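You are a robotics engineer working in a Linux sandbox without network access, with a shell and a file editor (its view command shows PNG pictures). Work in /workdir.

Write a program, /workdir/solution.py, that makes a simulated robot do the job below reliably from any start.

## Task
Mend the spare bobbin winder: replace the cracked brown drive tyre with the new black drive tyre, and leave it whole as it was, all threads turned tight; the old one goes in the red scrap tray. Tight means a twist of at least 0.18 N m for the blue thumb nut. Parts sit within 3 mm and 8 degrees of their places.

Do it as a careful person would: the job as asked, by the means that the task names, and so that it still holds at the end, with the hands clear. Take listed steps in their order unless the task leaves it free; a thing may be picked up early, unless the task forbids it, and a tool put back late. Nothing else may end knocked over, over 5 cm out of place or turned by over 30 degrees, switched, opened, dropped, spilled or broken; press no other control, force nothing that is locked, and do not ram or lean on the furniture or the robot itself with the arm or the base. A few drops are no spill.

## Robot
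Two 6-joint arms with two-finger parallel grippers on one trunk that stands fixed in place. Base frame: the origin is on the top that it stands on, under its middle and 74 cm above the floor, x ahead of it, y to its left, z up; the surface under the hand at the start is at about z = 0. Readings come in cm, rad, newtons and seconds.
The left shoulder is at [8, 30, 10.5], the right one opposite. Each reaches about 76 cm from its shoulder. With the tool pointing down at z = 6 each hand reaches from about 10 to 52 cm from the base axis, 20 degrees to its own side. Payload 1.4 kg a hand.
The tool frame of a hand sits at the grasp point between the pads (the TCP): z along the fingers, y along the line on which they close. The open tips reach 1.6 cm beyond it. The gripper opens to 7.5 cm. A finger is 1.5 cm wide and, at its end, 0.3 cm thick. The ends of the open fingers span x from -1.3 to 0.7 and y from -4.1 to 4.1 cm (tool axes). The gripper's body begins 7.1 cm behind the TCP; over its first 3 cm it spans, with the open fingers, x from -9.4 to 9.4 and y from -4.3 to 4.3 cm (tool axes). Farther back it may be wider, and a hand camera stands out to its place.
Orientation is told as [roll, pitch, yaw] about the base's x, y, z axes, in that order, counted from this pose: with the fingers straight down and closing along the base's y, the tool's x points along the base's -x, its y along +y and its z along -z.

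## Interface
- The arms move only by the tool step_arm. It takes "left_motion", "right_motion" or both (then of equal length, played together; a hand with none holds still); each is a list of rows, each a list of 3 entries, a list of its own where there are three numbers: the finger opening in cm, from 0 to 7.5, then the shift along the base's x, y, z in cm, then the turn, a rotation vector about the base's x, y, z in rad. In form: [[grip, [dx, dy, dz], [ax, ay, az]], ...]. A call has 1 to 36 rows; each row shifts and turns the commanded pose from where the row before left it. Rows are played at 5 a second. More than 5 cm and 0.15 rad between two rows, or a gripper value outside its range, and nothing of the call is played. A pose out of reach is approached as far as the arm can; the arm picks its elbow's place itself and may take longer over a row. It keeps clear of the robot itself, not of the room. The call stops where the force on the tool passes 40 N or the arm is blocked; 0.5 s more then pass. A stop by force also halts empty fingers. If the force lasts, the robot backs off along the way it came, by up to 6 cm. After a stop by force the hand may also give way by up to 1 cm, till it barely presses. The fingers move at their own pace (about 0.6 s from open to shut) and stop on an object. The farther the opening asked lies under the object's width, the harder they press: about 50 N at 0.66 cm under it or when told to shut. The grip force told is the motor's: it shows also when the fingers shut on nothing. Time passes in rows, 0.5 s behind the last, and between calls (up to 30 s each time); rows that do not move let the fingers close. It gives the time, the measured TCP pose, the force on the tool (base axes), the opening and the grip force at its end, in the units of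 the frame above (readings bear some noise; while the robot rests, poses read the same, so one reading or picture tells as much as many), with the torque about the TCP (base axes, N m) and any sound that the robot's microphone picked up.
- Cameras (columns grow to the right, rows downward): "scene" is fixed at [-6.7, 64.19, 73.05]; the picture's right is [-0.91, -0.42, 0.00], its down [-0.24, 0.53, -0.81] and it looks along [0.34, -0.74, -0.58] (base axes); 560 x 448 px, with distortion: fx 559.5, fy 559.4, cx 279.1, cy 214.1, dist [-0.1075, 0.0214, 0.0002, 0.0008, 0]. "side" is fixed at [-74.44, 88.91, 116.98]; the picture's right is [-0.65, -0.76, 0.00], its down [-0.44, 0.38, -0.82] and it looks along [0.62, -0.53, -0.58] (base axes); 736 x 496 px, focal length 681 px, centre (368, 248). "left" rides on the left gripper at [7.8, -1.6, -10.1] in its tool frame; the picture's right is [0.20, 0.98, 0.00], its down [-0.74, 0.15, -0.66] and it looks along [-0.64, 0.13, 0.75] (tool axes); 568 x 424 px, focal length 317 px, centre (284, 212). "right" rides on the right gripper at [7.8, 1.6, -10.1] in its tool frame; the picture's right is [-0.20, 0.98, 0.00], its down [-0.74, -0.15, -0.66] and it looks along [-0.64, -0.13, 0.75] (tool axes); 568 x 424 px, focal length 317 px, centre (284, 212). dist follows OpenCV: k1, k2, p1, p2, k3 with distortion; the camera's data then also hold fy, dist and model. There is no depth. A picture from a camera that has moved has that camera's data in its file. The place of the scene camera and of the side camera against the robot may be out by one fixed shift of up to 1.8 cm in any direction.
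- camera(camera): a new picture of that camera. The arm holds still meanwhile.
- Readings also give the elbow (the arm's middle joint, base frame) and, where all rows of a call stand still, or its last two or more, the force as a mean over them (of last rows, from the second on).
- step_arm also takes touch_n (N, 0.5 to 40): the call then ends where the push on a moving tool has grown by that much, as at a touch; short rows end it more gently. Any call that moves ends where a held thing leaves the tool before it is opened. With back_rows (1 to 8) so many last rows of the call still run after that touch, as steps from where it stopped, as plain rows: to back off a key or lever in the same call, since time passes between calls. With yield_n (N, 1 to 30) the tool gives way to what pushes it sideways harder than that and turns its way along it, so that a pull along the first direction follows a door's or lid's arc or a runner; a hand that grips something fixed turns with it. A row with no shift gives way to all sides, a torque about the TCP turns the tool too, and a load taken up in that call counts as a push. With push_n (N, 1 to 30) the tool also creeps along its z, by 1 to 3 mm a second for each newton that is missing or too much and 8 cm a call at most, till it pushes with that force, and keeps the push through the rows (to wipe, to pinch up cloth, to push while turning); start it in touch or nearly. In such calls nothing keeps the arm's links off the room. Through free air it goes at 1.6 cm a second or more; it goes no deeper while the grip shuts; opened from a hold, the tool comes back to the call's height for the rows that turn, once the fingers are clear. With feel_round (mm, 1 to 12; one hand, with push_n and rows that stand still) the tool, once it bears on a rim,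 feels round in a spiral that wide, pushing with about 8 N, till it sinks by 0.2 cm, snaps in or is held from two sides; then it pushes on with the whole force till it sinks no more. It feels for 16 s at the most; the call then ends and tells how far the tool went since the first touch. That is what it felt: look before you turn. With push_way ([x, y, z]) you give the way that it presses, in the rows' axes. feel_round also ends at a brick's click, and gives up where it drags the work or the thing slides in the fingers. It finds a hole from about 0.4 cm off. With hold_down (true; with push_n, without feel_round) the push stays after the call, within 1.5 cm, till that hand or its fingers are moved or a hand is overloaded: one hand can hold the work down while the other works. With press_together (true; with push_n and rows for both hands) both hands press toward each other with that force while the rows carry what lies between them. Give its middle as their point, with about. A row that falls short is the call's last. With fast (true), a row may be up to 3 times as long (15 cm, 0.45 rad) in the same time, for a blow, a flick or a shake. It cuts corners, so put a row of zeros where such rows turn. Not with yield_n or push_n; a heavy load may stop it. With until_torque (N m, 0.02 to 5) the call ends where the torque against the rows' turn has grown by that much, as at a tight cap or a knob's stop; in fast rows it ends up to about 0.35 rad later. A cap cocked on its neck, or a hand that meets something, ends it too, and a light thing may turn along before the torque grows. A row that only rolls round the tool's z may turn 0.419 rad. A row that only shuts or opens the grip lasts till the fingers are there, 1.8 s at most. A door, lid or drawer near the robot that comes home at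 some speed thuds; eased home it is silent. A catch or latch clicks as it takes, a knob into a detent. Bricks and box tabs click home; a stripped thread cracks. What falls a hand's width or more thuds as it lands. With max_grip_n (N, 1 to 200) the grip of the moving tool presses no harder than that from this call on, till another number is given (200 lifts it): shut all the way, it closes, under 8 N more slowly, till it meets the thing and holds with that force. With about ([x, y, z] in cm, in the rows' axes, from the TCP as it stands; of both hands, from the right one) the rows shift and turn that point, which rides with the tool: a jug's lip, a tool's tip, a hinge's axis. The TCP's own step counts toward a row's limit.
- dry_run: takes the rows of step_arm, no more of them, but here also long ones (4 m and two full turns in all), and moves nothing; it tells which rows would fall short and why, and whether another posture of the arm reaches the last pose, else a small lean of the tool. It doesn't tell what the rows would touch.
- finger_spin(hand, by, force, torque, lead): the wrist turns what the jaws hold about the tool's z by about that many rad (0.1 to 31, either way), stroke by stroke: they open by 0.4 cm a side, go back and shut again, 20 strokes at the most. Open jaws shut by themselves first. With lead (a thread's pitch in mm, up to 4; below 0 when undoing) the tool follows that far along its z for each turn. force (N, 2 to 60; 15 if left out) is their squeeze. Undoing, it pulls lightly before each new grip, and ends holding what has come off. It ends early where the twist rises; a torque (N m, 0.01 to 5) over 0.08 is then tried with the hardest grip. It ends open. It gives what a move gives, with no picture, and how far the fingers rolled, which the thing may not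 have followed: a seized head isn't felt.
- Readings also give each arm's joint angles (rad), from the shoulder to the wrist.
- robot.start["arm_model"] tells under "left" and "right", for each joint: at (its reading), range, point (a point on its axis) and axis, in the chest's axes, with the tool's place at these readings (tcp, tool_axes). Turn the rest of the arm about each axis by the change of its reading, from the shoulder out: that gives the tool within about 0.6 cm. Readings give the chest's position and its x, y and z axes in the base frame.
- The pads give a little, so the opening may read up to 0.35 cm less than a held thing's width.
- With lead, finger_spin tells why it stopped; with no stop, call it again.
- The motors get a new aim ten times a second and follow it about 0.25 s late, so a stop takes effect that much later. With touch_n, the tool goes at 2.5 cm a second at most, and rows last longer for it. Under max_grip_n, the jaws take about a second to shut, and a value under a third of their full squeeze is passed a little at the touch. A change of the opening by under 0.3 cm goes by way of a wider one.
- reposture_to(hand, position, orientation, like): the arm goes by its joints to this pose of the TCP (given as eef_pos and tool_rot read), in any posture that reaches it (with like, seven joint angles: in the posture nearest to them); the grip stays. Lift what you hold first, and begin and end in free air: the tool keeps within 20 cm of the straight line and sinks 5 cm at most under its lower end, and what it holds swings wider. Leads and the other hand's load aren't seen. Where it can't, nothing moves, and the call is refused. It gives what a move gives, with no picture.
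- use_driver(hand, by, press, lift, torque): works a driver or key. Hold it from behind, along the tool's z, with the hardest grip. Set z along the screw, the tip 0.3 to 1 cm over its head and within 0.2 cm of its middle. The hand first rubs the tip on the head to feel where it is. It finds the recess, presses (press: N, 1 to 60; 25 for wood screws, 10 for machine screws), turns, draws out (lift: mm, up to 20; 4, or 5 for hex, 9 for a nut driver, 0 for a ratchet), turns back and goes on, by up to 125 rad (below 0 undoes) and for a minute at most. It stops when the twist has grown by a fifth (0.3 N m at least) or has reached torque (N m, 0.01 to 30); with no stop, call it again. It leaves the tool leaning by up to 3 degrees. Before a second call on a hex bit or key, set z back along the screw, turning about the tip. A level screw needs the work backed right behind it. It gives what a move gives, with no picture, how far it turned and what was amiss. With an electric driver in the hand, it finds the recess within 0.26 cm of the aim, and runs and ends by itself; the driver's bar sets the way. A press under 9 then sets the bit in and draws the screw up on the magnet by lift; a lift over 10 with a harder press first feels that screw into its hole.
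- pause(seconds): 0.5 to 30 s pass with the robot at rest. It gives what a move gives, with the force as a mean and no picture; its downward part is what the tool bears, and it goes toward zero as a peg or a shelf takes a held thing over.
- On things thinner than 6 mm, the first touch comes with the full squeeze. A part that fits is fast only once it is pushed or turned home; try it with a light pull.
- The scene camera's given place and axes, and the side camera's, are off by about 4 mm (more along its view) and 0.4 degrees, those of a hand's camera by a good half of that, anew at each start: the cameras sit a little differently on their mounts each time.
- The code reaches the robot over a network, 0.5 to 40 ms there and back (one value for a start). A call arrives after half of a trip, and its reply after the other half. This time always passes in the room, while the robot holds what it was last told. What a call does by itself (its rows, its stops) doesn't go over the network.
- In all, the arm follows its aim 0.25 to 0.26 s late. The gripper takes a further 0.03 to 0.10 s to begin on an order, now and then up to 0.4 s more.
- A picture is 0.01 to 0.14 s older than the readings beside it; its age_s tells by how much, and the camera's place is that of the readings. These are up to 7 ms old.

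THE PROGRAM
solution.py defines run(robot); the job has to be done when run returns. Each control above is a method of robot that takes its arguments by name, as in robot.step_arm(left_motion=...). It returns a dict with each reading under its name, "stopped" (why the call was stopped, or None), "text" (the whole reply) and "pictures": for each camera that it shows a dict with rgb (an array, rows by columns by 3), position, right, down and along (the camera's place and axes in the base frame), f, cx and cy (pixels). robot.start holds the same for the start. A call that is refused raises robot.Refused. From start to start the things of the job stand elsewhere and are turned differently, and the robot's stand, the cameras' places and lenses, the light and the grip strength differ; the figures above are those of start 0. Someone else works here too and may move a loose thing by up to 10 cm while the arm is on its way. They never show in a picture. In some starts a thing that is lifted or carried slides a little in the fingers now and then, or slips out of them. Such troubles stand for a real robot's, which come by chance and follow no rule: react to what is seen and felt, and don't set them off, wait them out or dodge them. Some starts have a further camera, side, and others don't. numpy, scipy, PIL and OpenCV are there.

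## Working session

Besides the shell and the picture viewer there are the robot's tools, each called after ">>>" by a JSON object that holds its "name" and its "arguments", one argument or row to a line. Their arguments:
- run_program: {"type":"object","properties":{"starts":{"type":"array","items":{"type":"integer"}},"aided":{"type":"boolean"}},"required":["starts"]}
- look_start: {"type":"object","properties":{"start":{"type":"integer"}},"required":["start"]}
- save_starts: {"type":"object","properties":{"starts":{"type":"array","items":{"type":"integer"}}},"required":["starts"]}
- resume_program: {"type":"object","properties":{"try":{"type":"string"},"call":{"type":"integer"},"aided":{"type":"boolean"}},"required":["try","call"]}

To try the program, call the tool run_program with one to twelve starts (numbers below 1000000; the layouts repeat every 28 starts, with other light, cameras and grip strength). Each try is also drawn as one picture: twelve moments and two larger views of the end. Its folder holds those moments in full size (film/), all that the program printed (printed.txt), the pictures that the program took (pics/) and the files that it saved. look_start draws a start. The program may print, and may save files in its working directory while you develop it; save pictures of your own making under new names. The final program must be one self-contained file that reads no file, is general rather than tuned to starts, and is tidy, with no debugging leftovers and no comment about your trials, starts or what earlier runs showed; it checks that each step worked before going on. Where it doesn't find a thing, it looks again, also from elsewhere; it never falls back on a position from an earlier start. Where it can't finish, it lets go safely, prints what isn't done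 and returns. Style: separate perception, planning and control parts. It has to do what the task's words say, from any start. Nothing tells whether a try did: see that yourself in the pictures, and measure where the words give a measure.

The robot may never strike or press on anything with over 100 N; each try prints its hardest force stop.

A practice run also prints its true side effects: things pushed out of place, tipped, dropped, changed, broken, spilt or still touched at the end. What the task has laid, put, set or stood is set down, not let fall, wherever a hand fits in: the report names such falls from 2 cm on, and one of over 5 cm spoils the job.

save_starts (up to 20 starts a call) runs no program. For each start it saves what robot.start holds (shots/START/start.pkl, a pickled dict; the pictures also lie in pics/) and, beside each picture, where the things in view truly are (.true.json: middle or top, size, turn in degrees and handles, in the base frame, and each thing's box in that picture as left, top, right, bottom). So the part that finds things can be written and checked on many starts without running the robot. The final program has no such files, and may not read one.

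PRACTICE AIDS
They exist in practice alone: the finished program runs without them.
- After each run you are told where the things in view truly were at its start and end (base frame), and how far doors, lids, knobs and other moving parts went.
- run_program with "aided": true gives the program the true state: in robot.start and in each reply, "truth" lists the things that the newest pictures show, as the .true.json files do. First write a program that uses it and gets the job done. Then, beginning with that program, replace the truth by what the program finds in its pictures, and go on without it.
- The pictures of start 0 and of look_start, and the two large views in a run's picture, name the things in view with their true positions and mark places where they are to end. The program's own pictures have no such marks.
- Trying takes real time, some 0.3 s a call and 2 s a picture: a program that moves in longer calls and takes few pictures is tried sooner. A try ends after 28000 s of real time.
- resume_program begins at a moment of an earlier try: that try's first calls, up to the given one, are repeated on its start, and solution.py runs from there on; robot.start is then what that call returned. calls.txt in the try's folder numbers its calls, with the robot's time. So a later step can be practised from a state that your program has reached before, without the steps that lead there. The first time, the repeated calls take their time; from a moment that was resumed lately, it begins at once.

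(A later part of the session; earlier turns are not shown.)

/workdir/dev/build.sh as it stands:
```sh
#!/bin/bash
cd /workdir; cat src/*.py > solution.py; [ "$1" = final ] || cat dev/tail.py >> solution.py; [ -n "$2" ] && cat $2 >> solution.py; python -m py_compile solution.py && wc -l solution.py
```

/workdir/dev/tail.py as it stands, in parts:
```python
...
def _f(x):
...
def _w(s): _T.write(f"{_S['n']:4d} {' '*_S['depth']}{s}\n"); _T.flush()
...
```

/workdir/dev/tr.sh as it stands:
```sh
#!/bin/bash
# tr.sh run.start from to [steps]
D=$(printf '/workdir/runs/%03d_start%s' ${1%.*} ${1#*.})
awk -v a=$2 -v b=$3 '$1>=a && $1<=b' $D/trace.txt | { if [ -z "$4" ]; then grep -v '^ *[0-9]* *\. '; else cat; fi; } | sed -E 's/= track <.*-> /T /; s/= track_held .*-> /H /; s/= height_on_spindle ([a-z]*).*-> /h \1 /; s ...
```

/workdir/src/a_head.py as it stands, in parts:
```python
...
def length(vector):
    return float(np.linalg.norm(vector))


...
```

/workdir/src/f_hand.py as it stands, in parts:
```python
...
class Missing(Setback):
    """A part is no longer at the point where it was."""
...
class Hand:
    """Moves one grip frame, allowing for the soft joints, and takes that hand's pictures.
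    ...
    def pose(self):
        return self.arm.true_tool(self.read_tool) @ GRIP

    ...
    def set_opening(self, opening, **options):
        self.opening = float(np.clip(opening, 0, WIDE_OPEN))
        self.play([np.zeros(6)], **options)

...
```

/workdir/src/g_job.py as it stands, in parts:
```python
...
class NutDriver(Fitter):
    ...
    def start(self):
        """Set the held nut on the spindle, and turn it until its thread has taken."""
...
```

>>> {"name": "run_program", "arguments": {
  "starts": [93,95,96,103,105,108,110,85,94,99,101,107],
  "aided": true
}}

```text
start 93: the program ran to its end; ended at 641 s after 436 calls; force stops 0; side effects: none; picture: runs/012_start93/film.png
truly, at the start (base frame, cm): spare winder body middle [36.5, -7.8, 5.6], turned -85.0 degrees; black drive tyre middle [20.4, -8.2, 1.8], turned 155.0 degrees; clamp plate middle [36.3, -5.6, 7.3], turned -85.0 degrees; blue thumb nut middle [36.3, -5.6, 9.9], turned -85.0 degrees; cracked brown drive tyre middle [36.3, -5.6, 6.0], turned -85.0 degrees; scrap tray top [39.7, -27.2, 1.6], turned -94.0 degrees; black release collar middle [42.2, 26.4, 2.4], turned -90.0 degrees; tension disc middle [42.2, 32.8, 2.3], turned -90.0 degrees; black release collar middle [36.0, 26.4, 2.4], turned -90.0 degrees; red scrap tray middle [39.7, -27.2, 2.3], turned -94.0 degrees; tension disc middle [36.0, 32.8, 2.3], turned -90.0 degrees; tension unit kit board middle [36.0, 29.6, 1.3], turned -90.0 degrees; black release collar middle [48.4, 26.4, 2.4], turned -90.0 degrees; red cone spring middle [42.2, 20.0, 2.9], turned -90.0 degrees; tension disc middle [48.4, 32.8, 2.3], turned -90.0 degrees; green cone spring middle [36.0, 20.0, 2.9], turned -90.0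 degrees
truly, at the end (base frame, cm): spare winder body middle [36.5, -7.8, 5.6], turned -85.0 degrees; black drive tyre middle [36.3, -5.6, 6.0], turned 170.0 degrees; clamp plate middle [36.3, -5.6, 7.3], turned -87.0 degrees; blue thumb nut middle [36.3, -5.6, 9.9], turned -120.0 degrees; cracked brown drive tyre middle [39.5, -27.2, 2.2], turned -98.0 degrees; scrap tray top [39.7, -27.2, 1.6], turned -94.0 degrees; black release collar middle [42.2, 26.4, 2.4], turned -90.0 degrees; tension disc middle [42.2, 32.8, 2.3], turned -90.0 degrees; black release collar middle [36.0, 26.4, 2.4], turned -90.0 degrees; tension disc middle [36.0, 32.8, 2.3], turned -90.0 degrees; red scrap tray middle [39.7, -27.2, 2.3], turned -94.0 degrees; tension unit kit board middle [36.0, 29.6, 1.3], turned -90.0 degrees; black release collar middle [48.4, 26.4, 2.4], turned -90.0 degrees; tension disc middle [48.4, 32.8, 2.3], turned -90.0 degrees; red cone spring middle [42.2, 20.0, 2.9], turned -90.0 degrees; green cone spring middle [36.0, 20.0, 2.9], turned -90.0 degrees
The winder is mended.
calls 436 clock 641 real 1211

start 95: the program ran to its end; ended at 678 s after 450 calls; force stops 0; side effects: none; picture: runs/012_start95/film.png
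truly, at the start (base frame, cm): spare winder body middle [20.1, 6.2, 5.6], turned -93.0 degrees; black drive tyre middle [16.1, -13.4, 1.8], turned -161.0 degrees; clamp plate middle [20.2, 8.4, 7.3], turned -93.0 degrees; blue thumb nut middle [20.2, 8.4, 9.9], turned -93.0 degrees; cracked brown drive tyre middle [20.2, 8.4, 6.0], turned -93.0 degrees; scrap tray top [34.8, -15.7, 1.6], turned -91.0 degrees; red cone spring middle [37.2, 30.0, 2.9], turned -90.0 degrees; yellow cone spring middle [43.4, 30.0, 2.9], turned -90.0 degrees; tension knob middle [37.2, 23.6, 2.2], turned -90.0 degrees; tension knob middle [43.4, 23.6, 2.2], turned -90.0 degrees; black release collar middle [37.2, 36.4, 2.4], turned -90.0 degrees; black release collar middle [43.4, 36.4, 2.4], turned -90.0 degrees; green cone spring middle [31.0, 30.0, 2.9], turned -90.0 degrees; tension knob middle [31.0, 23.6, 2.2], turned -90.0 degrees; black release collar middle [31.0, 36.4, 2.4], turned -90.0 degrees; tension disc middle [37.2, 42.8, 2.3], turned -90.0 degrees
truly, at the end (base frame, cm): spare winder body middle [20.0, 6.2, 5.6], turned -94.0 degrees; black drive tyre middle [20.2, 8.4, 6.0], turned -125.0 degrees; clamp plate middle [20.2, 8.4, 7.3], turned -95.0 degrees; brass collar middle [20.2, 8.4, 8.5], turned -92.0 degrees; blue thumb nut middle [20.2, 8.4, 9.9], turned -120.0 degrees; cracked brown drive tyre middle [34.5, -15.9, 2.2], turned -117.0 degrees; scrap tray top [34.7, -15.7, 1.6], turned -91.0 degrees; red cone spring middle [37.2, 30.0, 2.9], turned -90.0 degrees; yellow cone spring middle [43.4, 30.0, 2.9], turned -90.0 degrees; tension knob middle [37.2, 23.6, 2.2], turned -90.0 degrees; black release collar middle [37.2, 36.4, 2.4], turned -90.0 degrees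; tension knob middle [43.4, 23.6, 2.2], turned -90.0 degrees; black release collar middle [43.4, 36.4, 2.4], turned -90.0 degrees; green cone spring middle [31.0, 30.0, 2.9], turned -90.0 degrees; tension knob middle [31.0, 23.6, 2.2], turned -90.0 degrees; black release collar middle [31.0, 36.4, 2.4], turned -90.0 degrees
The winder is mended.
calls 450 clock 678 real 1251

start 96: the program ran to its end; ended at 662 s after 459 calls; force stops 0; side effects: none; picture: runs/012_start96/film.png
truly, at the start (base frame, cm): spare winder body middle [28.8, 3.4, 5.6], turned -74.0 degrees; black drive tyre middle [19.1, -13.3, 1.8], turned -60.0 degrees; clamp plate middle [28.1, 5.5, 7.3], turned -74.0 degrees; blue thumb nut middle [28.1, 5.5, 9.9], turned -74.0 degrees; cracked brown drive tyre middle [28.1, 5.5, 6.0], turned -74.0 degrees; scrap tray top [39.8, -16.3, 1.6], turned -84.0 degrees; red cone spring middle [42.2, 30.0, 2.9], turned -90.0 degrees; green cone spring middle [36.0, 30.0, 2.9], turned -90.0 degrees; tension knob middle [42.2, 23.6, 2.2], turned -90.0 degrees; tension knob middle [36.0, 23.6, 2.2], turned -90.0 degrees; black release collar middle [42.2, 36.4, 2.4], turned -90.0 degrees; black release collar middle [36.0, 36.4, 2.4], turned -90.0 degrees; yellow cone spring middle [48.4, 30.0, 2.9], turned -90.0 degrees; tension knob middle [48.4, 23.6, 2.2], turned -90.0 degrees; black release collar middle [48.4, 36.4, 2.4], turned -90.0 degrees; tension unit kit board middle [36.0, 39.6, 1.3], turned -90.0 degrees
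truly, at the end (base frame, cm): spare winder body middle [28.8, 3.4, 5.6], turned -74.0 degrees; black drive tyre middle [28.2, 5.6, 6.0], turned -36.0 degrees; clamp plate middle [28.2, 5.5, 7.3], turned -73.0 degrees; brass collar middle [28.2, 5.6, 8.5], turned -73.0 degrees; blue thumb nut middle [28.2, 5.5, 9.9], turned -98.0 degrees; cracked brown drive tyre middle [39.4, -16.6, 2.2], turned -55.0 degrees; scrap tray top [39.8, -16.3, 1.6], turned -84.0 degrees; red cone spring middle [42.2, 30.0, 2.9], turned -90.0 degrees; green cone spring middle [36.0, 30.0, 2.9], turned -90.0 degrees; tension knob middle [42.2, 23.6, 2.2], turned -90.0 degrees; tension knob middle [36.0, 23.6, 2.2], turned -90.0 degrees; black release collar middle [42.2, 36.4, 2.4], turned -90.0 degrees; yellow cone spring middle [48.4, 30.0, 2.9], turned -90.0 degrees; tension knob middle [48.4, 23.6, 2.2], turned -90.0 degrees; black release collar middle [48.4, 36.4, 2.4], turned -90.0 degrees; tension unit base middle [27.2, 29.4, 4.5], turned -90.0 degrees
The winder is mended.
calls 459 clock 662 real 1235

start 103: the program ran to its end; ended at 693 s after 492 calls; force stops 0; side effects: none; picture: runs/012_start103/film.png
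truly, at the start (base frame, cm): spare winder body middle [29.4, 2.7, 5.6], turned -105.0 degrees; black drive tyre middle [22.9, -14.1, 1.8], turned -42.0 degrees; clamp plate middle [30.0, 4.9, 7.3], turned -105.0 degrees; blue thumb nut middle [30.0, 4.9, 9.9], turned -105.0 degrees; cracked brown drive tyre middle [30.0, 4.9, 6.0], turned -105.0 degrees; scrap tray top [40.1, -18.4, 1.6], turned -80.0 degrees; red cone spring middle [42.2, 30.0, 2.9], turned -90.0 degrees; green cone spring middle [36.0, 30.0, 2.9], turned -90.0 degrees; tension knob middle [42.2, 23.6, 2.2], turned -90.0 degrees; tension knob middle [36.0, 23.6, 2.2], turned -90.0 degrees; black release collar middle [42.2, 36.4, 2.4], turned -90.0 degrees; black release collar middle [36.0, 36.4, 2.4], turned -90.0 degrees; yellow cone spring middle [48.4, 30.0, 2.9], turned -90.0 degrees; tension knob middle [48.4, 23.6, 2.2], turned -90.0 degrees; black release collar middle [48.4, 36.4, 2.4], turned -90.0 degrees; red scrap tray middle [40.1, -18.4, 2.3], turned -80.0 degrees
truly, at the end (base frame, cm): spare winder body middle [29.4, 2.7, 5.6], turned -105.0 degrees; black drive tyre middle [30.0, 4.9, 6.0], turned -23.0 degrees; clamp plate middle [30.0, 4.9, 7.3], turned -101.0 degrees; brass collar middle [29.9, 4.9, 8.5], turned -114.0 degrees; blue thumb nut middle [30.0, 4.9, 9.9], turned -134.0 degrees; cracked brown drive tyre middle [40.1, -18.5, 2.2], turned 153.0 degrees; scrap tray top [40.1, -18.4, 1.6], turned -80.0 degrees; red cone spring middle [42.2, 30.0, 2.9], turned -90.0 degrees; green cone spring middle [36.0, 30.0, 2.9], turned -90.0 degrees; tension knob middle [42.2, 23.6, 2.2], turned -90.0 degrees; tension knob middle [36.0, 23.6, 2.2], turned -90.0 degrees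; black release collar middle [42.2, 36.4, 2.4], turned -90.0 degrees; black release collar middle [36.0, 36.4, 2.4], turned -90.0 degrees; yellow cone spring middle [48.4, 30.0, 2.9], turned -90.0 degrees; tension knob middle [48.4, 23.6, 2.2], turned -90.0 degrees; black release collar middle [48.4, 36.4, 2.4], turned -90.0 degrees
The winder is mended.
calls 492 clock 694 real 1352

start 105: the program ran to its end; ended at 672 s after 447 calls; force stops 0; side effects: none; picture: runs/012_start105/film.png
truly, at the start (base frame, cm): spare winder body middle [28.1, 4.2, 5.6], turned -87.0 degrees; black drive tyre middle [18.1, 8.6, 1.8], turned -138.0 degrees; clamp plate middle [28.0, 6.4, 7.3], turned -87.0 degrees; brass collar middle [28.0, 6.4, 8.5], turned -87.0 degrees; blue thumb nut middle [28.0, 6.4, 9.9], turned -87.0 degrees; cracked brown drive tyre middle [28.0, 6.4, 6.0], turned -87.0 degrees; scrap tray top [37.5, -16.3, 1.6], turned -91.0 degrees; tension knob middle [37.2, 28.6, 2.2], turned -90.0 degrees; tension knob middle [43.4, 28.6, 2.2], turned -90.0 degrees; red cone spring middle [37.2, 35.0, 2.9], turned -90.0 degrees; yellow cone spring middle [43.4, 35.0, 2.9], turned -90.0 degrees; tension knob middle [31.0, 28.6, 2.2], turned -90.0 degrees; green cone spring middle [31.0, 35.0, 2.9], turned -90.0 degrees; black release collar middle [37.2, 41.4, 2.4], turned -90.0 degrees; black release collar middle [43.4, 41.4, 2.4], turned -90.0 degrees; red scrap tray middle [37.5, -16.3, 2.3], turned -91.0 degrees
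truly, at the end (base frame, cm): spare winder body middle [28.1, 4.2, 5.6], turned -87.0 degrees; black drive tyre middle [28.0, 6.4, 6.0], turned -177.0 degrees; clamp plate middle [27.9, 6.4, 7.3], turned -99.0 degrees; brass collar middle [28.0, 6.4, 8.5], turned -89.0 degrees; blue thumb nut middle [28.0, 6.4, 9.9], turned -103.0 degrees; cracked brown drive tyre middle [37.6, -16.1, 2.2], turned -119.0 degrees; scrap tray top [37.5, -16.3, 1.6], turned -91.0 degrees; tension knob middle [37.2, 28.6, 2.2], turned -90.0 degrees; tension knob middle [43.4, 28.6, 2.2], turned -90.0 degrees; red cone spring middle [37.2, 35.0, 2.9], turned -90.0 degrees; yellow cone spring middle [43.4, 35.0, 2.9], turned -90.0 degrees; tension knob middle [31.0, 28.6, 2.2], turned -90.0 degrees; green cone spring middle [31.0, 35.0, 2.9], turned -90.0 degrees; black release collar middle [37.2, 41.4, 2.4], turned -90.0 degrees; black release collar middle [43.4, 41.4, 2.4], turned -90.0 degrees; red scrap tray middle [37.5, -16.3, 2.3], turned -91.0 degrees
The winder is mended.
calls 447 clock 672 real 1317

start 108: the program ran to its end; ended at 650 s after 457 calls; force stops 0; side effects: none; picture: runs/012_start108/film.png
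truly, at the start (base frame, cm): spare winder body middle [37.2, 6.3, 5.6], turned -81.0 degrees; black drive tyre middle [25.4, 11.6, 1.8], turned -179.0 degrees; clamp plate middle [36.9, 8.5, 7.3], turned -81.0 degrees; brass collar middle [36.9, 8.5, 8.5], turned -81.0 degrees; blue thumb nut middle [36.9, 8.5, 9.9], turned -81.0 degrees; cracked brown drive tyre middle [36.9, 8.5, 6.0], turned -81.0 degrees; scrap tray top [35.8, -12.0, 1.6], turned 110.0 degrees; red cone spring middle [42.2, 30.0, 2.9], turned -90.0 degrees; green cone spring middle [36.0, 30.0, 2.9], turned -90.0 degrees; tension knob middle [42.2, 23.6, 2.2], turned -90.0 degrees; tension knob middle [36.0, 23.6, 2.2], turned -90.0 degrees; black release collar middle [42.2, 36.4, 2.4], turned -90.0 degrees; black release collar middle [36.0, 36.4, 2.4], turned -90.0 degrees; yellow cone spring middle [48.4, 30.0, 2.9], turned -90.0 degrees; tension knob middle [48.4, 23.6, 2.2], turned -90.0 degrees; black release collar middle [48.4, 36.4, 2.4], turned -90.0 degrees
truly, at the end (base frame, cm): spare winder body middle [37.3, 6.3, 5.6], turned -81.0 degrees; black drive tyre middle [36.9, 8.6, 6.0], turned 162.0 degrees; clamp plate middle [36.9, 8.5, 7.3], turned -74.0 degrees; brass collar middle [36.9, 8.6, 8.5], turned -84.0 degrees; blue thumb nut middle [36.9, 8.5, 9.9], turned -68.0 degrees; cracked brown drive tyre middle [35.7, -12.2, 2.2], turned -75.0 degrees; scrap tray top [35.8, -12.1, 1.6], turned 110.0 degrees; red cone spring middle [42.2, 30.0, 2.9], turned -90.0 degrees; green cone spring middle [36.0, 30.0, 2.9], turned -90.0 degrees; tension knob middle [42.2, 23.6, 2.2], turned -90.0 degrees; tension knob middle [36.0, 23.6, 2.2], turned -90.0 degrees; black release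 collar middle [42.2, 36.4, 2.4], turned -90.0 degrees; black release collar middle [36.0, 36.4, 2.4], turned -90.0 degrees; yellow cone spring middle [48.4, 30.0, 2.9], turned -90.0 degrees; tension knob middle [48.4, 23.6, 2.2], turned -90.0 degrees; black release collar middle [48.4, 36.4, 2.4], turned -90.0 degrees
The winder is mended.
calls 457 clock 650 real 1215

start 110: the program ran to its end; ended at 671 s after 451 calls; force stops 0; side effects: none; picture: runs/012_start110/film.png
truly, at the start (base frame, cm): spare winder body middle [28.3, 3.8, 5.6], turned -78.0 degrees; black drive tyre middle [16.2, 8.5, 1.7], turned -142.0 degrees; clamp plate middle [27.8, 5.9, 7.3], turned -78.0 degrees; blue thumb nut middle [27.8, 5.9, 9.9], turned -78.0 degrees; cracked brown drive tyre middle [27.8, 5.9, 6.0], turned -78.0 degrees; scrap tray top [32.5, -16.6, 1.6], turned -32.0 degrees; red cone spring middle [42.2, 30.0, 2.9], turned -90.0 degrees; green cone spring middle [36.0, 30.0, 2.9], turned -90.0 degrees; tension knob middle [42.2, 23.6, 2.2], turned -90.0 degrees; tension knob middle [36.0, 23.6, 2.2], turned -90.0 degrees; black release collar middle [42.2, 36.4, 2.4], turned -90.0 degrees; black release collar middle [36.0, 36.4, 2.4], turned -90.0 degrees; yellow cone spring middle [48.4, 30.0, 2.9], turned -90.0 degrees; tension knob middle [48.4, 23.6, 2.2], turned -90.0 degrees; black release collar middle [48.4, 36.4, 2.4], turned -90.0 degrees; tension unit kit board middle [36.0, 39.6, 1.3], turned -90.0 degrees
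truly, at the end (base frame, cm): spare winder body middle [28.2, 3.8, 5.6], turned -78.0 degrees; black drive tyre middle [27.8, 5.9, 6.0], turned -28.0 degrees; clamp plate middle [27.8, 5.9, 7.3], turned -72.0 degrees; brass collar middle [27.8, 5.9, 8.5], turned -71.0 degrees; blue thumb nut middle [27.8, 5.9, 9.9], turned -114.0 degrees; cracked brown drive tyre middle [32.6, -16.8, 2.2], turned -127.0 degrees; scrap tray top [32.6, -16.7, 1.6], turned -32.0 degrees; red cone spring middle [42.2, 30.0, 2.9], turned -90.0 degrees; green cone spring middle [36.0, 30.0, 2.9], turned -90.0 degrees; tension knob middle [42.2, 23.6, 2.2], turned -90.0 degrees; tension knob middle [36.0, 23.6, 2.2], turned -90.0 degrees; black release collar middle [42.2, 36.4, 2.4], turned -90.0 degrees; black release collar middle [36.0, 36.4, 2.4], turned -90.0 degrees; yellow cone spring middle [48.4, 30.0, 2.9], turned -90.0 degrees; tension knob middle [48.4, 23.6, 2.2], turned -90.0 degrees; black release collar middle [48.4, 36.4, 2.4], turned -90.0 degrees
The winder is mended.
calls 451 clock 671 real 1298

start 85: the program ran to its end; ended at 632 s after 438 calls; force stops 0; side effects: none; picture: runs/012_start85/film.png
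truly, at the start (base frame, cm): spare winder body middle [24.8, 7.4, 5.6], turned -79.0 degrees; black drive tyre middle [23.9, -11.2, 1.8], turned 165.0 degrees; clamp plate middle [24.4, 9.5, 7.3], turned -79.0 degrees; brass collar middle [24.4, 9.5, 8.5], turned -79.0 degrees; blue thumb nut middle [24.4, 9.5, 9.9], turned -79.0 degrees; cracked brown drive tyre middle [24.4, 9.5, 6.0], turned -79.0 degrees; scrap tray top [34.9, -12.6, 1.6], turned -90.0 degrees; tension knob middle [37.2, 28.6, 2.2], turned -90.0 degrees; tension knob middle [43.4, 28.6, 2.2], turned -90.0 degrees; red cone spring middle [37.2, 35.0, 2.9], turned -90.0 degrees; yellow cone spring middle [43.4, 35.0, 2.9], turned -90.0 degrees; tension knob middle [31.0, 28.6, 2.2], turned -90.0 degrees; green cone spring middle [31.0, 35.0, 2.9], turned -90.0 degrees; black release collar middle [37.2, 41.4, 2.4], turned -90.0 degrees; black release collar middle [43.4, 41.4, 2.4], turned -90.0 degrees; black release collar middle [31.0, 41.4, 2.4], turned -90.0 degrees
truly, at the end (base frame, cm): spare winder body middle [24.8, 7.4, 5.6], turned -79.0 degrees; black drive tyre middle [24.4, 9.5, 6.0], turned 147.0 degrees; clamp plate middle [24.4, 9.5, 7.3], turned -74.0 degrees; brass collar middle [24.4, 9.6, 8.5], turned -74.0 degrees; blue thumb nut middle [24.4, 9.5, 9.9], turned -107.0 degrees; cracked brown drive tyre middle [34.6, -12.5, 2.2], turned -60.0 degrees; scrap tray top [34.9, -12.6, 1.6], turned -90.0 degrees; tension knob middle [37.2, 28.6, 2.2], turned -90.0 degrees; tension knob middle [43.4, 28.6, 2.2], turned -90.0 degrees; red cone spring middle [37.2, 35.0, 2.9], turned -90.0 degrees; yellow cone spring middle [43.4, 35.0, 2.9], turned -90.0 degrees; tension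 knob middle [31.0, 28.6, 2.2], turned -90.0 degrees; green cone spring middle [31.0, 35.0, 2.9], turned -90.0 degrees; black release collar middle [37.2, 41.4, 2.4], turned -90.0 degrees; black release collar middle [43.4, 41.4, 2.4], turned -90.0 degrees; black release collar middle [31.0, 41.4, 2.4], turned -90.0 degrees
take off the clamp plate: the clamp plate slipped out of the fingers
The winder is mended.
calls 438 clock 632 real 1202

start 94: the program ran to its end; ended at 804 s after 619 calls; force stops 0; side effects: none; picture: runs/012_start94/film.png
truly, at the start (base frame, cm): spare winder body middle [36.4, 5.3, 5.6], turned -129.0 degrees; black drive tyre middle [21.7, 9.8, 1.8], turned -156.0 degrees; clamp plate middle [37.8, 7.0, 7.3], turned -129.0 degrees; brass collar middle [37.8, 7.0, 8.5], turned -129.0 degrees; blue thumb nut middle [37.8, 7.0, 9.9], turned -129.0 degrees; cracked brown drive tyre middle [37.8, 7.0, 6.0], turned -129.0 degrees; scrap tray top [32.2, -10.4, 1.6], turned 174.0 degrees; red cone spring middle [42.2, 30.0, 2.9], turned -90.0 degrees; green cone spring middle [36.0, 30.0, 2.9], turned -90.0 degrees; tension knob middle [42.2, 23.6, 2.2], turned -90.0 degrees; tension knob middle [36.0, 23.6, 2.2], turned -90.0 degrees; black release collar middle [42.2, 36.4, 2.4], turned -90.0 degrees; black release collar middle [36.0, 36.4, 2.4], turned -90.0 degrees; yellow cone spring middle [48.4, 30.0, 2.9], turned -90.0 degrees; tension knob middle [48.4, 23.6, 2.2], turned -90.0 degrees; black release collar middle [48.4, 36.4, 2.4], turned -90.0 degrees
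truly, at the end (base frame, cm): spare winder body middle [36.4, 5.3, 5.6], turned -129.0 degrees; black drive tyre middle [37.8, 7.0, 6.0], turned -145.0 degrees; clamp plate middle [37.8, 7.1, 7.3], turned -148.0 degrees; brass collar middle [37.8, 7.1, 8.5], turned -149.0 degrees; blue thumb nut middle [37.8, 7.0, 9.9], turned -138.0 degrees; cracked brown drive tyre middle [32.5, -9.8, 2.2], turned 176.0 degrees; scrap tray top [32.3, -10.4, 1.6], turned 174.0 degrees; red cone spring middle [42.2, 30.0, 2.9], turned -90.0 degrees; green cone spring middle [36.0, 30.0, 2.9], turned -90.0 degrees; tension knob middle [42.2, 23.6, 2.2], turned -90.0 degrees; tension knob middle [36.0, 23.6, 2.2], turned -90.0 degrees; black release collar middle [42.2, 36.4, 2.4], turned -90.0 degrees; tension knob middle [48.4, 23.6, 2.2], turned -90.0 degrees; tension unit base middle [27.2, 29.4, 4.5], turned -90.0 degrees; tension unit kit board middle [36.0, 39.6, 1.3], turned -90.0 degrees; tension disc middle [42.2, 42.8, 2.3], turned -90.0 degrees
fit the clamp plate: the clamp plate isn't where it was
The winder is mended.
calls 619 clock 804 real 1542

start 99: the program ran to its end; ended at 644 s after 447 calls; force stops 0; side effects: none; picture: runs/012_start99/film.png
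truly, at the start (base frame, cm): spare winder body middle [26.2, -4.1, 5.6], turned -80.0 degrees; black drive tyre middle [16.4, -19.6, 1.8], turned 82.0 degrees; clamp plate middle [25.9, -1.9, 7.3], turned -80.0 degrees; blue thumb nut middle [25.9, -1.9, 9.9], turned -80.0 degrees; cracked brown drive tyre middle [25.9, -1.9, 6.0], turned -80.0 degrees; scrap tray top [35.6, -26.2, 1.6], turned -88.0 degrees; black release collar middle [37.2, 26.4, 2.4], turned -90.0 degrees; tension disc middle [37.2, 32.8, 2.3], turned -90.0 degrees; black release collar middle [43.4, 26.4, 2.4], turned -90.0 degrees; tension disc middle [43.4, 32.8, 2.3], turned -90.0 degrees; red scrap tray middle [35.6, -26.2, 2.3], turned -88.0 degrees; black release collar middle [31.0, 26.4, 2.4], turned -90.0 degrees; tension disc middle [31.0, 32.8, 2.3], turned -90.0 degrees; red cone spring middle [37.2, 20.0, 2.9], turned -90.0 degrees; tension disc middle [37.2, 39.2, 2.3], turned -90.0 degrees; yellow cone spring middle [43.4, 20.0, 2.9], turned -90.0 degrees
truly, at the end (base frame, cm): spare winder body middle [26.2, -4.1, 5.6], turned -80.0 degrees; black drive tyre middle [25.8, -1.9, 6.0], turned 143.0 degrees; clamp plate middle [25.8, -1.9, 7.3], turned 163.0 degrees; blue thumb nut middle [25.8, -1.9, 9.9], turned -2.0 degrees; cracked brown drive tyre middle [35.8, -26.5, 2.2], turned -128.0 degrees; scrap tray top [35.6, -26.2, 1.6], turned -88.0 degrees; black release collar middle [37.2, 26.4, 2.4], turned -90.0 degrees; tension disc middle [37.2, 32.8, 2.3], turned -90.0 degrees; black release collar middle [43.4, 26.4, 2.4], turned -90.0 degrees; tension disc middle [43.4, 32.8, 2.3], turned -90.0 degrees; red scrap tray middle [35.6, -26.2, 2.3], turned -88.0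 degrees; black release collar middle [31.0, 26.4, 2.4], turned -90.0 degrees; tension disc middle [31.0, 32.8, 2.3], turned -90.0 degrees; red cone spring middle [37.2, 20.0, 2.9], turned -90.0 degrees; tension disc middle [37.2, 39.2, 2.3], turned -90.0 degrees; yellow cone spring middle [43.4, 20.0, 2.9], turned -90.0 degrees
The winder is mended.
calls 447 clock 644 real 1243

start 101: the program ran to its end; ended at 690 s after 458 calls; force stops 0; side effects: none; picture: runs/012_start101/film.png
truly, at the start (base frame, cm): spare winder body middle [29.3, 0.5, 5.6], turned -47.0 degrees; black drive tyre middle [11.3, 2.0, 1.3], turned -120.0 degrees; clamp plate middle [27.8, 2.1, 7.3], turned -47.0 degrees; brass collar middle [27.8, 2.1, 8.5], turned -47.0 degrees; blue thumb nut middle [27.8, 2.1, 9.9], turned -47.0 degrees; cracked brown drive tyre middle [27.8, 2.1, 6.0], turned -47.0 degrees; scrap tray top [36.8, -20.6, 1.6], turned -87.0 degrees; black release collar middle [37.2, 31.4, 2.4], turned -90.0 degrees; black release collar middle [43.4, 31.4, 2.4], turned -90.0 degrees; red cone spring middle [37.2, 25.0, 2.9], turned -90.0 degrees; yellow cone spring middle [43.4, 25.0, 2.9], turned -90.0 degrees; tension disc middle [37.2, 37.8, 2.3], turned -90.0 degrees; black release collar middle [31.0, 31.4, 2.4], turned -90.0 degrees; tension disc middle [43.4, 37.8, 2.3], turned -90.0 degrees; green cone spring middle [31.0, 25.0, 2.9], turned -90.0 degrees; red scrap tray middle [36.8, -20.6, 2.3], turned -87.0 degrees
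truly, at the end (base frame, cm): spare winder body middle [29.3, 0.5, 5.6], turned -48.0 degrees; black drive tyre middle [27.8, 2.2, 6.0], turned 33.0 degrees; clamp plate middle [27.8, 2.2, 7.3], turned -54.0 degrees; brass collar middle [27.8, 2.1, 8.5], turned -54.0 degrees; blue thumb nut middle [27.8, 2.1, 9.9], turned -79.0 degrees; cracked brown drive tyre middle [36.4, -20.9, 2.2], turned -95.0 degrees; scrap tray top [36.8, -20.6, 1.6], turned -87.0 degrees; black release collar middle [37.2, 31.4, 2.4], turned -90.0 degrees; black release collar middle [43.4, 31.4, 2.4], turned -90.0 degrees; red cone spring middle [37.2, 25.0, 2.9], turned -90.0 degrees; yellow cone spring middle [43.4, 25.0, 2.9], turned -90.0 degrees; tension disc middle [37.2, 37.8, 2.3], turned -90.0 degrees; black release collar middle [31.0, 31.4, 2.4], turned -90.0 degrees; tension disc middle [43.4, 37.8, 2.3], turned -90.0 degrees; green cone spring middle [31.0, 25.0, 2.9], turned -90.0 degrees; red scrap tray middle [36.8, -20.6, 2.3], turned -87.0 degrees
The winder is mended.
calls 458 clock 690 real 1291

start 107: the program ran to its end; ended at 620 s after 433 calls; force stops 0; side effects: none; picture: runs/012_start107/film.png
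truly, at the start (base frame, cm): spare winder body middle [32.9, 2.9, 5.6], turned -103.0 degrees; black drive tyre middle [23.4, 11.6, 1.8], turned 171.0 degrees; clamp plate middle [33.4, 5.0, 7.3], turned -103.0 degrees; blue thumb nut middle [33.4, 5.0, 9.9], turned -103.0 degrees; cracked brown drive tyre middle [33.4, 5.0, 6.0], turned -103.0 degrees; scrap tray top [18.4, -4.7, 1.6], turned 161.0 degrees; red cone spring middle [42.2, 30.0, 2.9], turned -90.0 degrees; green cone spring middle [36.0, 30.0, 2.9], turned -90.0 degrees; tension knob middle [42.2, 23.6, 2.2], turned -90.0 degrees; tension knob middle [36.0, 23.6, 2.2], turned -90.0 degrees; black release collar middle [42.2, 36.4, 2.4], turned -90.0 degrees; black release collar middle [36.0, 36.4, 2.4], turned -90.0 degrees; yellow cone spring middle [48.4, 30.0, 2.9], turned -90.0 degrees; tension knob middle [48.4, 23.6, 2.2], turned -90.0 degrees; black release collar middle [48.4, 36.4, 2.4], turned -90.0 degrees; tension unit base middle [27.2, 29.4, 4.5], turned -90.0 degrees
truly, at the end (base frame, cm): spare winder body middle [32.9, 2.9, 5.6], turned -103.0 degrees; black drive tyre middle [33.4, 5.0, 6.0], turned 165.0 degrees; clamp plate middle [33.4, 5.0, 7.3], turned -112.0 degrees; brass collar middle [33.4, 5.0, 8.5], turned -112.0 degrees; blue thumb nut middle [33.4, 5.0, 9.9], turned -83.0 degrees; cracked brown drive tyre middle [18.4, -4.9, 2.2], turned -130.0 degrees; scrap tray top [18.4, -4.7, 1.6], turned 161.0 degrees; red cone spring middle [42.2, 30.0, 2.9], turned -90.0 degrees; green cone spring middle [36.0, 30.0, 2.9], turned -90.0 degrees; tension knob middle [42.2, 23.6, 2.2], turned -90.0 degrees; tension knob middle [36.0, 23.6, 2.2], turned -90.0 degrees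; black release collar middle [42.2, 36.4, 2.4], turned -90.0 degrees; black release collar middle [36.0, 36.4, 2.4], turned -90.0 degrees; yellow cone spring middle [48.4, 30.0, 2.9], turned -90.0 degrees; tension knob middle [48.4, 23.6, 2.2], turned -90.0 degrees; black release collar middle [48.4, 36.4, 2.4], turned -90.0 degrees
The winder is mended.
calls 433 clock 620 real 1254
```

```bash
cd /workdir && grep SETBACK runs/012*/trace.txt; n=$(grep SETBACK runs/012_start85/trace.txt | head -1 | awk '{print $1}'); dev/tr.sh 12.85 $((n-10)) $((n+6)) s | cut -c1-160; echo; dev/tr.sh 12.99 424 447 s | cut -c1-160
```

```text
runs/012_start85/trace.txt: 160        ! SETBACK in feel_along: the clamp plate slipped out of the fingers
runs/012_start94/trace.txt: 298       ! SETBACK in pick_up: the clamp plate isn't where it was
runs/012_start94/trace.txt: 302     ! SETBACK in measure: the clamp plate isn't on the spindle
 150 T <24.52,9.67,1.21 y-1.37 a.003,.000>q.87n453
 151 . L 1r g3.8 d[.00,.01,-1.05] r[-.01,.01,-.00] -> [24.28,9.97,8.95] [-.02,-.20,-.83] F[1, -1, 1] T[.00,.00,.03] w3.80/0 
 152 T <24.63,9.71,1.19 y-1.37>q.87n434
 152 > close_on L plate <24.63,9.71,6.60 y-1.37> 30.00
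 153 . L 1r g.0 d[.00,.00,.00] r[.00,.00,.00] {'max_grip_n': 30.0} -> [24.30,9.92,8.86] [-.02,-.20,-.83] F[1, -1, 1] T[.02,.01,.00] w2.18/28 
 153 TRUE pl[24.4,9.5,7.3]y-72.0t0 old[24.4,9.5,6.0]y-78.0t0
 153 > draw_off 
 153 > feel_along L [.00,.00,1.00] 3.70 .60
 154 . L 1r g.0 d[.16,-.19,1.50] r[-.02,-.02,-.00] -> [24.32,9.97,9.39] [-.02,-.20,-.83] F[0, 0, -2] T[-.04,-.01,.03] w2.18/28 
 154 TRUE pl[24.3,9.5,7.8]y-72.0t0
 155 . L 1r g.0 d[.00,.00,.60] r[.00,.00,.00] -> [24.32,9.99,10.06] [-.02,-.21,-.83] F[0, 1, -2] T[-.01,-.02,.03] w2.18/28 
 155 TRUE pl[24.3,9.5,8.5]y-72.0t0
 156 . L 1r g.0 d[.00,.00,.60] r[.00,.00,.00] -> [24.33,10.01,10.62] [-.02,-.21,-.83] F[1, 1, -2] T[-.01,-.01,.02] w2.18/29 
 156 TRUE pl[24.3,9.5,9.1]y-72.0t0
 157 . L 1r g.0 d[.00,.00,.60] r[.00,.00,.00] -> [24.35,9.99,11.32] [-.02,-.20,-.83] F[-1, 0, -2] T[.02,-.07,.03] w2.18/29 
 157 TRUE pl[24.4,9.5,9.7]y-72.0t0
 158 . L 1r g.0 d[.00,.00,.60] r[.00,.00,.00] -> [24.45,9.92,11.95] [-.02,-.21,-.83] F[0, 0, -1] T[.00,-.02,.00] w1.68/0 
 158 TRUE pl[24.4,9.5,7.3]y-71.0t0
 159 . L 1r g.0 d[.00,.00,.60] r[.00,.00,.00] -> [24.36,9.88,12.77] [-.02,-.21,-.83] F[0, 0, 0] T[.02,.06,.01] w.00/0 STOP stopped in row 1 (left hand): the hel
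 160 . L 1r g3.8 d[.00,.00,.00] r[.00,.00,.00] -> [24.37,9.90,12.77] [-.02,-.21,-.83] F[0, 0, 0] T[-.01,.00,-.02] w3.80/0 
 160 ! SETBACK in feel_along: the clamp plate slipped out of the fingers
 160 > recover plate
 160 > find_winder 
 160 > sight_winder L [24.63,9.71,1.20]
 160 > look_at [24.63,9.71,7.20] 7.00 L
 160 > travel L <24.36,10.01,14.20 y-.83>
 161 . L 4r g7.5 d[-.48,.85,3.22] r[.01,.01,.02] -> [24.08,10.49,15.75] [-.02,-.20,-.82] F[0, -1, 0] T[.01,-.04,-.01] w7.50/0 
 162 = spot_winder -> ([26.06,5.09,1.20],[24.94,9.31,1.20])
 162 = acquire_winder [26.06,5.09,1.20] -> <25.69,5.53,1.09 y1.74 a.015,.058>q.43n500 [1.1s]
 162 = acquire_winder [24.94,9.31,1.20] -> <24.75,9.87,1.20 y-1.37 a-.002,-.002>q.72n506 [.8s]
 162 = acquire_winder [24.63,9.71,1.20] -> <24.75,9.87,1.20 y-1.37 a-.002,-.002>q.72n506 [.9s]
 162 < sight_winder True
 162 > hover -.82
 162 > travel L <24.71,9.84,12.70 y-.82>
 163 . L 3r g7.5 d[.46,-.39,-1.49] r[-.00,-.01,.01] -> [24.25,10.29,14.50] [-.01,-.20,-.81] F[1, -1, 1] T[.00,.04,-.03] w7.50/0 
 163 > measure plate
 164 T <24.67,9.78,1.18 y-1.37 a-.001,-.001>q.71n504
 164 h plate (5.38,.72)
 164 < measure 5.38
 164 > lay_aside plate
 164 > fetch plate L
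 164 > take_off plate
 164 > reach_round plate -.83
 164 > hover -.83
 164 > travel L <24.65,9.77,12.70 y-.83>
 165 . L 3r g7.5 d[-.04,-.23,-.53] r[.01,.02,-.01] -> [24.19,10.14,14.35] [-.01,-.20,-.82] F[0, 0, 0] T[-.01,.01,.02] w7.50/0 
 166 T <24.58,9.73,1.22 y-1.37 a.002,-.001>q.86n511

 424 T <26.06,-2.85,1.24 y-1.42 a.001,.003>q.80n477
 424 h nut (7.88,.79)
 424 < measure 7.88
 424 > close_on R nut <26.07,-2.82,9.08 y-1.42> 30.00
 425 . R 1r g.0 d[.00,.00,.00] r[.00,.00,.00] {'max_grip_n': 30.0} -> [26.49,-3.18,10.78] [.07,-.26,2.42] F[-2, -1, 0] T[.27,-.22,.00] w3.10/31 
 425 TRUE co[25.8,-1.9,8.6]y-57.0t0
 425 > screw R -3.10
 426 . R 25r g.0 d[-.91,.69,-.32] r[-.20,-.10,-3.09] {'until_torque': .15} -> [25.89,-2.69,10.69] [-.02,-.19,-.13] F[-1, 0, 0] T[-.16,-.08,-.09] w3.09/30 STOP s
 426 TRUE pl[25.8,-1.9,7.3]y167.0t0 co[25.8,-1.9,8.5]y-58.0t0 nut[25.8,-1.9,9.9]y57.0t0 old[35.8,-26.5,2.2]y-128.0t0
 426 < screw False
 426 > regrip 1
 427 . R 1r g.0 d[.00,.00,.00] r[.00,.00,.00] -> [25.89,-2.69,10.69] [-.02,-.19,-.13] F[0, -1, 0] T[.00,.02,-.02] w3.09/30 
 428 . R 1r g5.5 d[.00,.00,.00] r[.00,.00,.00] -> [25.94,-2.71,10.69] [-.02,-.19,-.12] F[0, 0, 0] T[.02,.05,-.01] w5.49/0 
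 429 . R 21r g5.5 d[.63,-.32,-.01] r[.12,.10,2.57] -> [26.48,-3.29,10.68] [.06,-.25,2.43] F[-2, -1, -1] T[.02,-.05,-.05] w5.49/0 
 429 > measure nut
 430 T <26.04,-2.88,1.24 y-1.41 a-.004,.002>q.79n483
 430 h nut (7.82,.78)
 430 < measure 7.82
 430 > close_on R nut <26.01,-2.86,9.02 y-1.41> 30.00
 431 . R 1r g.0 d[.00,.00,.00] r[.00,.00,.00] {'max_grip_n': 30.0} -> [26.52,-3.25,10.70] [.07,-.25,2.43] F[-2, -2, 0] T[.19,-.13,-.03] w3.09/31 
 431 < run_down .06
 431 > screw R -.25 .05
 432 . R 6r g.0 d[-.12,-.37,-.43] r[-.01,-.02,-.24] -> [26.47,-3.33,10.69] [.06,-.24,2.21] F[2, 1, 4] T[.09,.01,.14] w3.07/30 
 432 TRUE nut[25.8,-1.9,9.9]y49.0t0
 432 < screw True
 433 H <.20,.00,.06 y2.42 a-.002,-.001>q.86n95
 433 T <26.05,-2.75,1.10 y-1.43 a-.002,-.004>q.85n345
 433 > screw R -.25 .05
 434 . R 6r g.0 d[-.09,-.03,-.01] r[-.00,-.02,-.22] -> [26.35,-3.42,10.68] [.04,-.22,2.00] F[3, 2, 5] T[-.33,.46,.22] w3.04/28 
 434 TRUE pl[25.8,-1.9,7.3]y166.0t0 co[25.8,-1.9,8.5]y-59.0t0 nut[25.8,-1.9,9.9]y40.0t0
 434 < screw True
 435 H <.26,.01,.06 y2.42 a-.001,-.011>q.87n93
 435 T <26.04,-2.67,1.16 y-1.43 a-.004,-.005>q.85n348
 435 > screw R -.25 .05
 436 . R 6r g.0 d[-.18,-.03,-.01] r[-.00,-.02,-.21] -> [26.25,-3.46,10.63] [.03,-.21,1.79] F[2, 0, 2] T[-.16,.25,.26] w3.05/28 
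 436 TRUE new[25.8,-1.9,6.0]y144.0t0 nut[25.8,-1.9,9.9]y28.0t0
 436 < screw True
 437 H <.26,.01,.06 y2.42 a.008,-.021>q.84n93
 437 T <26.06,-2.68,1.15 y-1.43 a-.002,-.003>q.85n357
 437 > screw R -.25 .05
 438 . R 6r g.0 d[-.15,.03,-.07] r[-.00,-.01,-.21] -> [26.13,-3.47,10.58] [.02,-.22,1.59] F[2, 0, 3] T[.02,.19,.31] w3.05/29 
 438 TRUE pl[25.8,-1.9,7.3]y165.0t0 co[25.8,-1.9,8.5]y-60.0t0 nut[25.8,-1.9,9.9]y17.0t0
 438 < screw True
 439 H <.26,.02,.06 y2.42 a.016,-.030>q.89n94
 439 T <26.11,-2.68,1.18 y-1.43 a-.005,-.004>q.85n374
 439 > screw R -.25 .05
 440 . R 6r g.0 d[-.13,.04,-.17] r[.00,-.01,-.20] -> [25.97,-3.38,10.56] [.01,-.21,1.40] F[3, 0, 5] T[-.06,.40,.31] w3.06/29 
 440 TRUE pl[25.8,-1.9,7.3]y164.0t0 co[25.8,-1.9,8.5]y-61.0t0 nut[25.8,-1.9,9.9]y8.0t0
 440 < screw True
 441 H <.24,.03,.07 y2.42 a.023,-.041>q.91n98
 441 T <26.03,-2.67,1.22 y-1.43 a.001,-.001>q.84n378
 441 > screw R -.25 .05
 442 . R 6r g.0 d[.10,.44,-.17] r[-.01,-.01,-.19] -> [25.88,-3.35,10.55] [-.01,-.21,1.21] F[1, -2, 3] T[.12,.41,.39] w3.07/30 
 442 TRUE new[25.8,-1.9,6.0]y143.0t0 co[25.8,-1.9,8.5]y-62.0t0 nut[25.8,-1.9,9.9]y-2.0t0
 442 < screw True
 443 . R 1r g.0 d[-.04,-.29,.87] r[.01,-.01,.06] -> [25.88,-3.36,10.57] [-.01,-.21,1.21] F[2, 0, 1] T[.14,.33,.00] w3.07/29 
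 443 TRUE pl[25.8,-1.9,7.3]y163.0t0
 444 . R 1r g5.5 d[.00,.00,.00] r[.00,.00,.00] -> [25.88,-3.37,10.57] [-.01,-.21,1.21] F[0, 1, 0] T[.00,.00,-.06] w5.47/0 
 444 > hover .94
 444 > travel R <26.04,-2.68,12.70 y.94>
 445 . R 6r g7.5 d[.18,.30,3.59] r[-.02,.05,-.28] -> [25.80,-2.90,14.40] [.03,-.18,.95] F[-2, -1, -1] T[-.02,-.02,.01] w7.47/0 
 445 > measure nut
 446 T <26.24,-2.80,1.30 y-1.43 a.008,-.003>q.81n509
 446 h nut (7.89,.78)
 446 < measure 7.89
 446 < attempt True
 446 > stand_clear 
 447 . R 23r g7.5 d[13.38,-26.61,-1.65] r[-.10,.26,-.92] -> [39.13,-29.44,12.71] [.04,.07,.01] F[-2, 0, 0] T[.01,.01,-.04] w7.47/0 
```

```bash
cd /workdir && cat > dev/x_drop.py <<'E'


# experiment: the fingers open by themselves during some carries
_D=dict(n=0,rng=None,seen=set())
_play=Hand.play
def _dplay(self,steps,**o):
    steps=list(steps)
    if _D['rng'] is None: _D['rng']=np.random.default_rng(int(np.asarray(self.robot.start['pictures']['scene']['rgb']).sum()))
    rng=_D['rng']
    if self.held and not o and len(steps)>5 and length(np.sum(steps,0)[:2])>5 and _D['n']<3 and self.held.part not in _D['seen'] and rng.random()<0.3:
        _D['n']+=1; _D['seen'].add(self.held.part); k=int(rng.integers(1,len(steps)-1))
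        _w(f"DROP {_f(self.held.part)} at row {k}/{len(steps)}")
        rows=[[0.0 if i<k else 7.5,np.round(s[:3],2).tolist(),np.round(s[3:],3).tolist()] for i,s in enumerate(steps[:k+1])][:36]
        self.robot.step_arm(**{f"{self.side}_motion":rows}); self.robot.step_arm(**{f"{self.side}_motion":[[7.5,[0,0,0],[0,0,0]]]*4})
        self.reply=self.robot.step_arm(**{f"{self.side}_motion":[[7.5,[0,0,0],[0,0,0]]]}); self.lead=np.zeros(6)
        part,self.held=self.held.part,None; self.set_opening(part.width+part.gap)
        raise Missing(part,self.pose.p,"slipped out of the fingers")
    return _play(self,steps,**o)
Hand.play=_dplay
E
dev/build.sh dev dev/x_drop.py
```

```text
1965 solution.py
```

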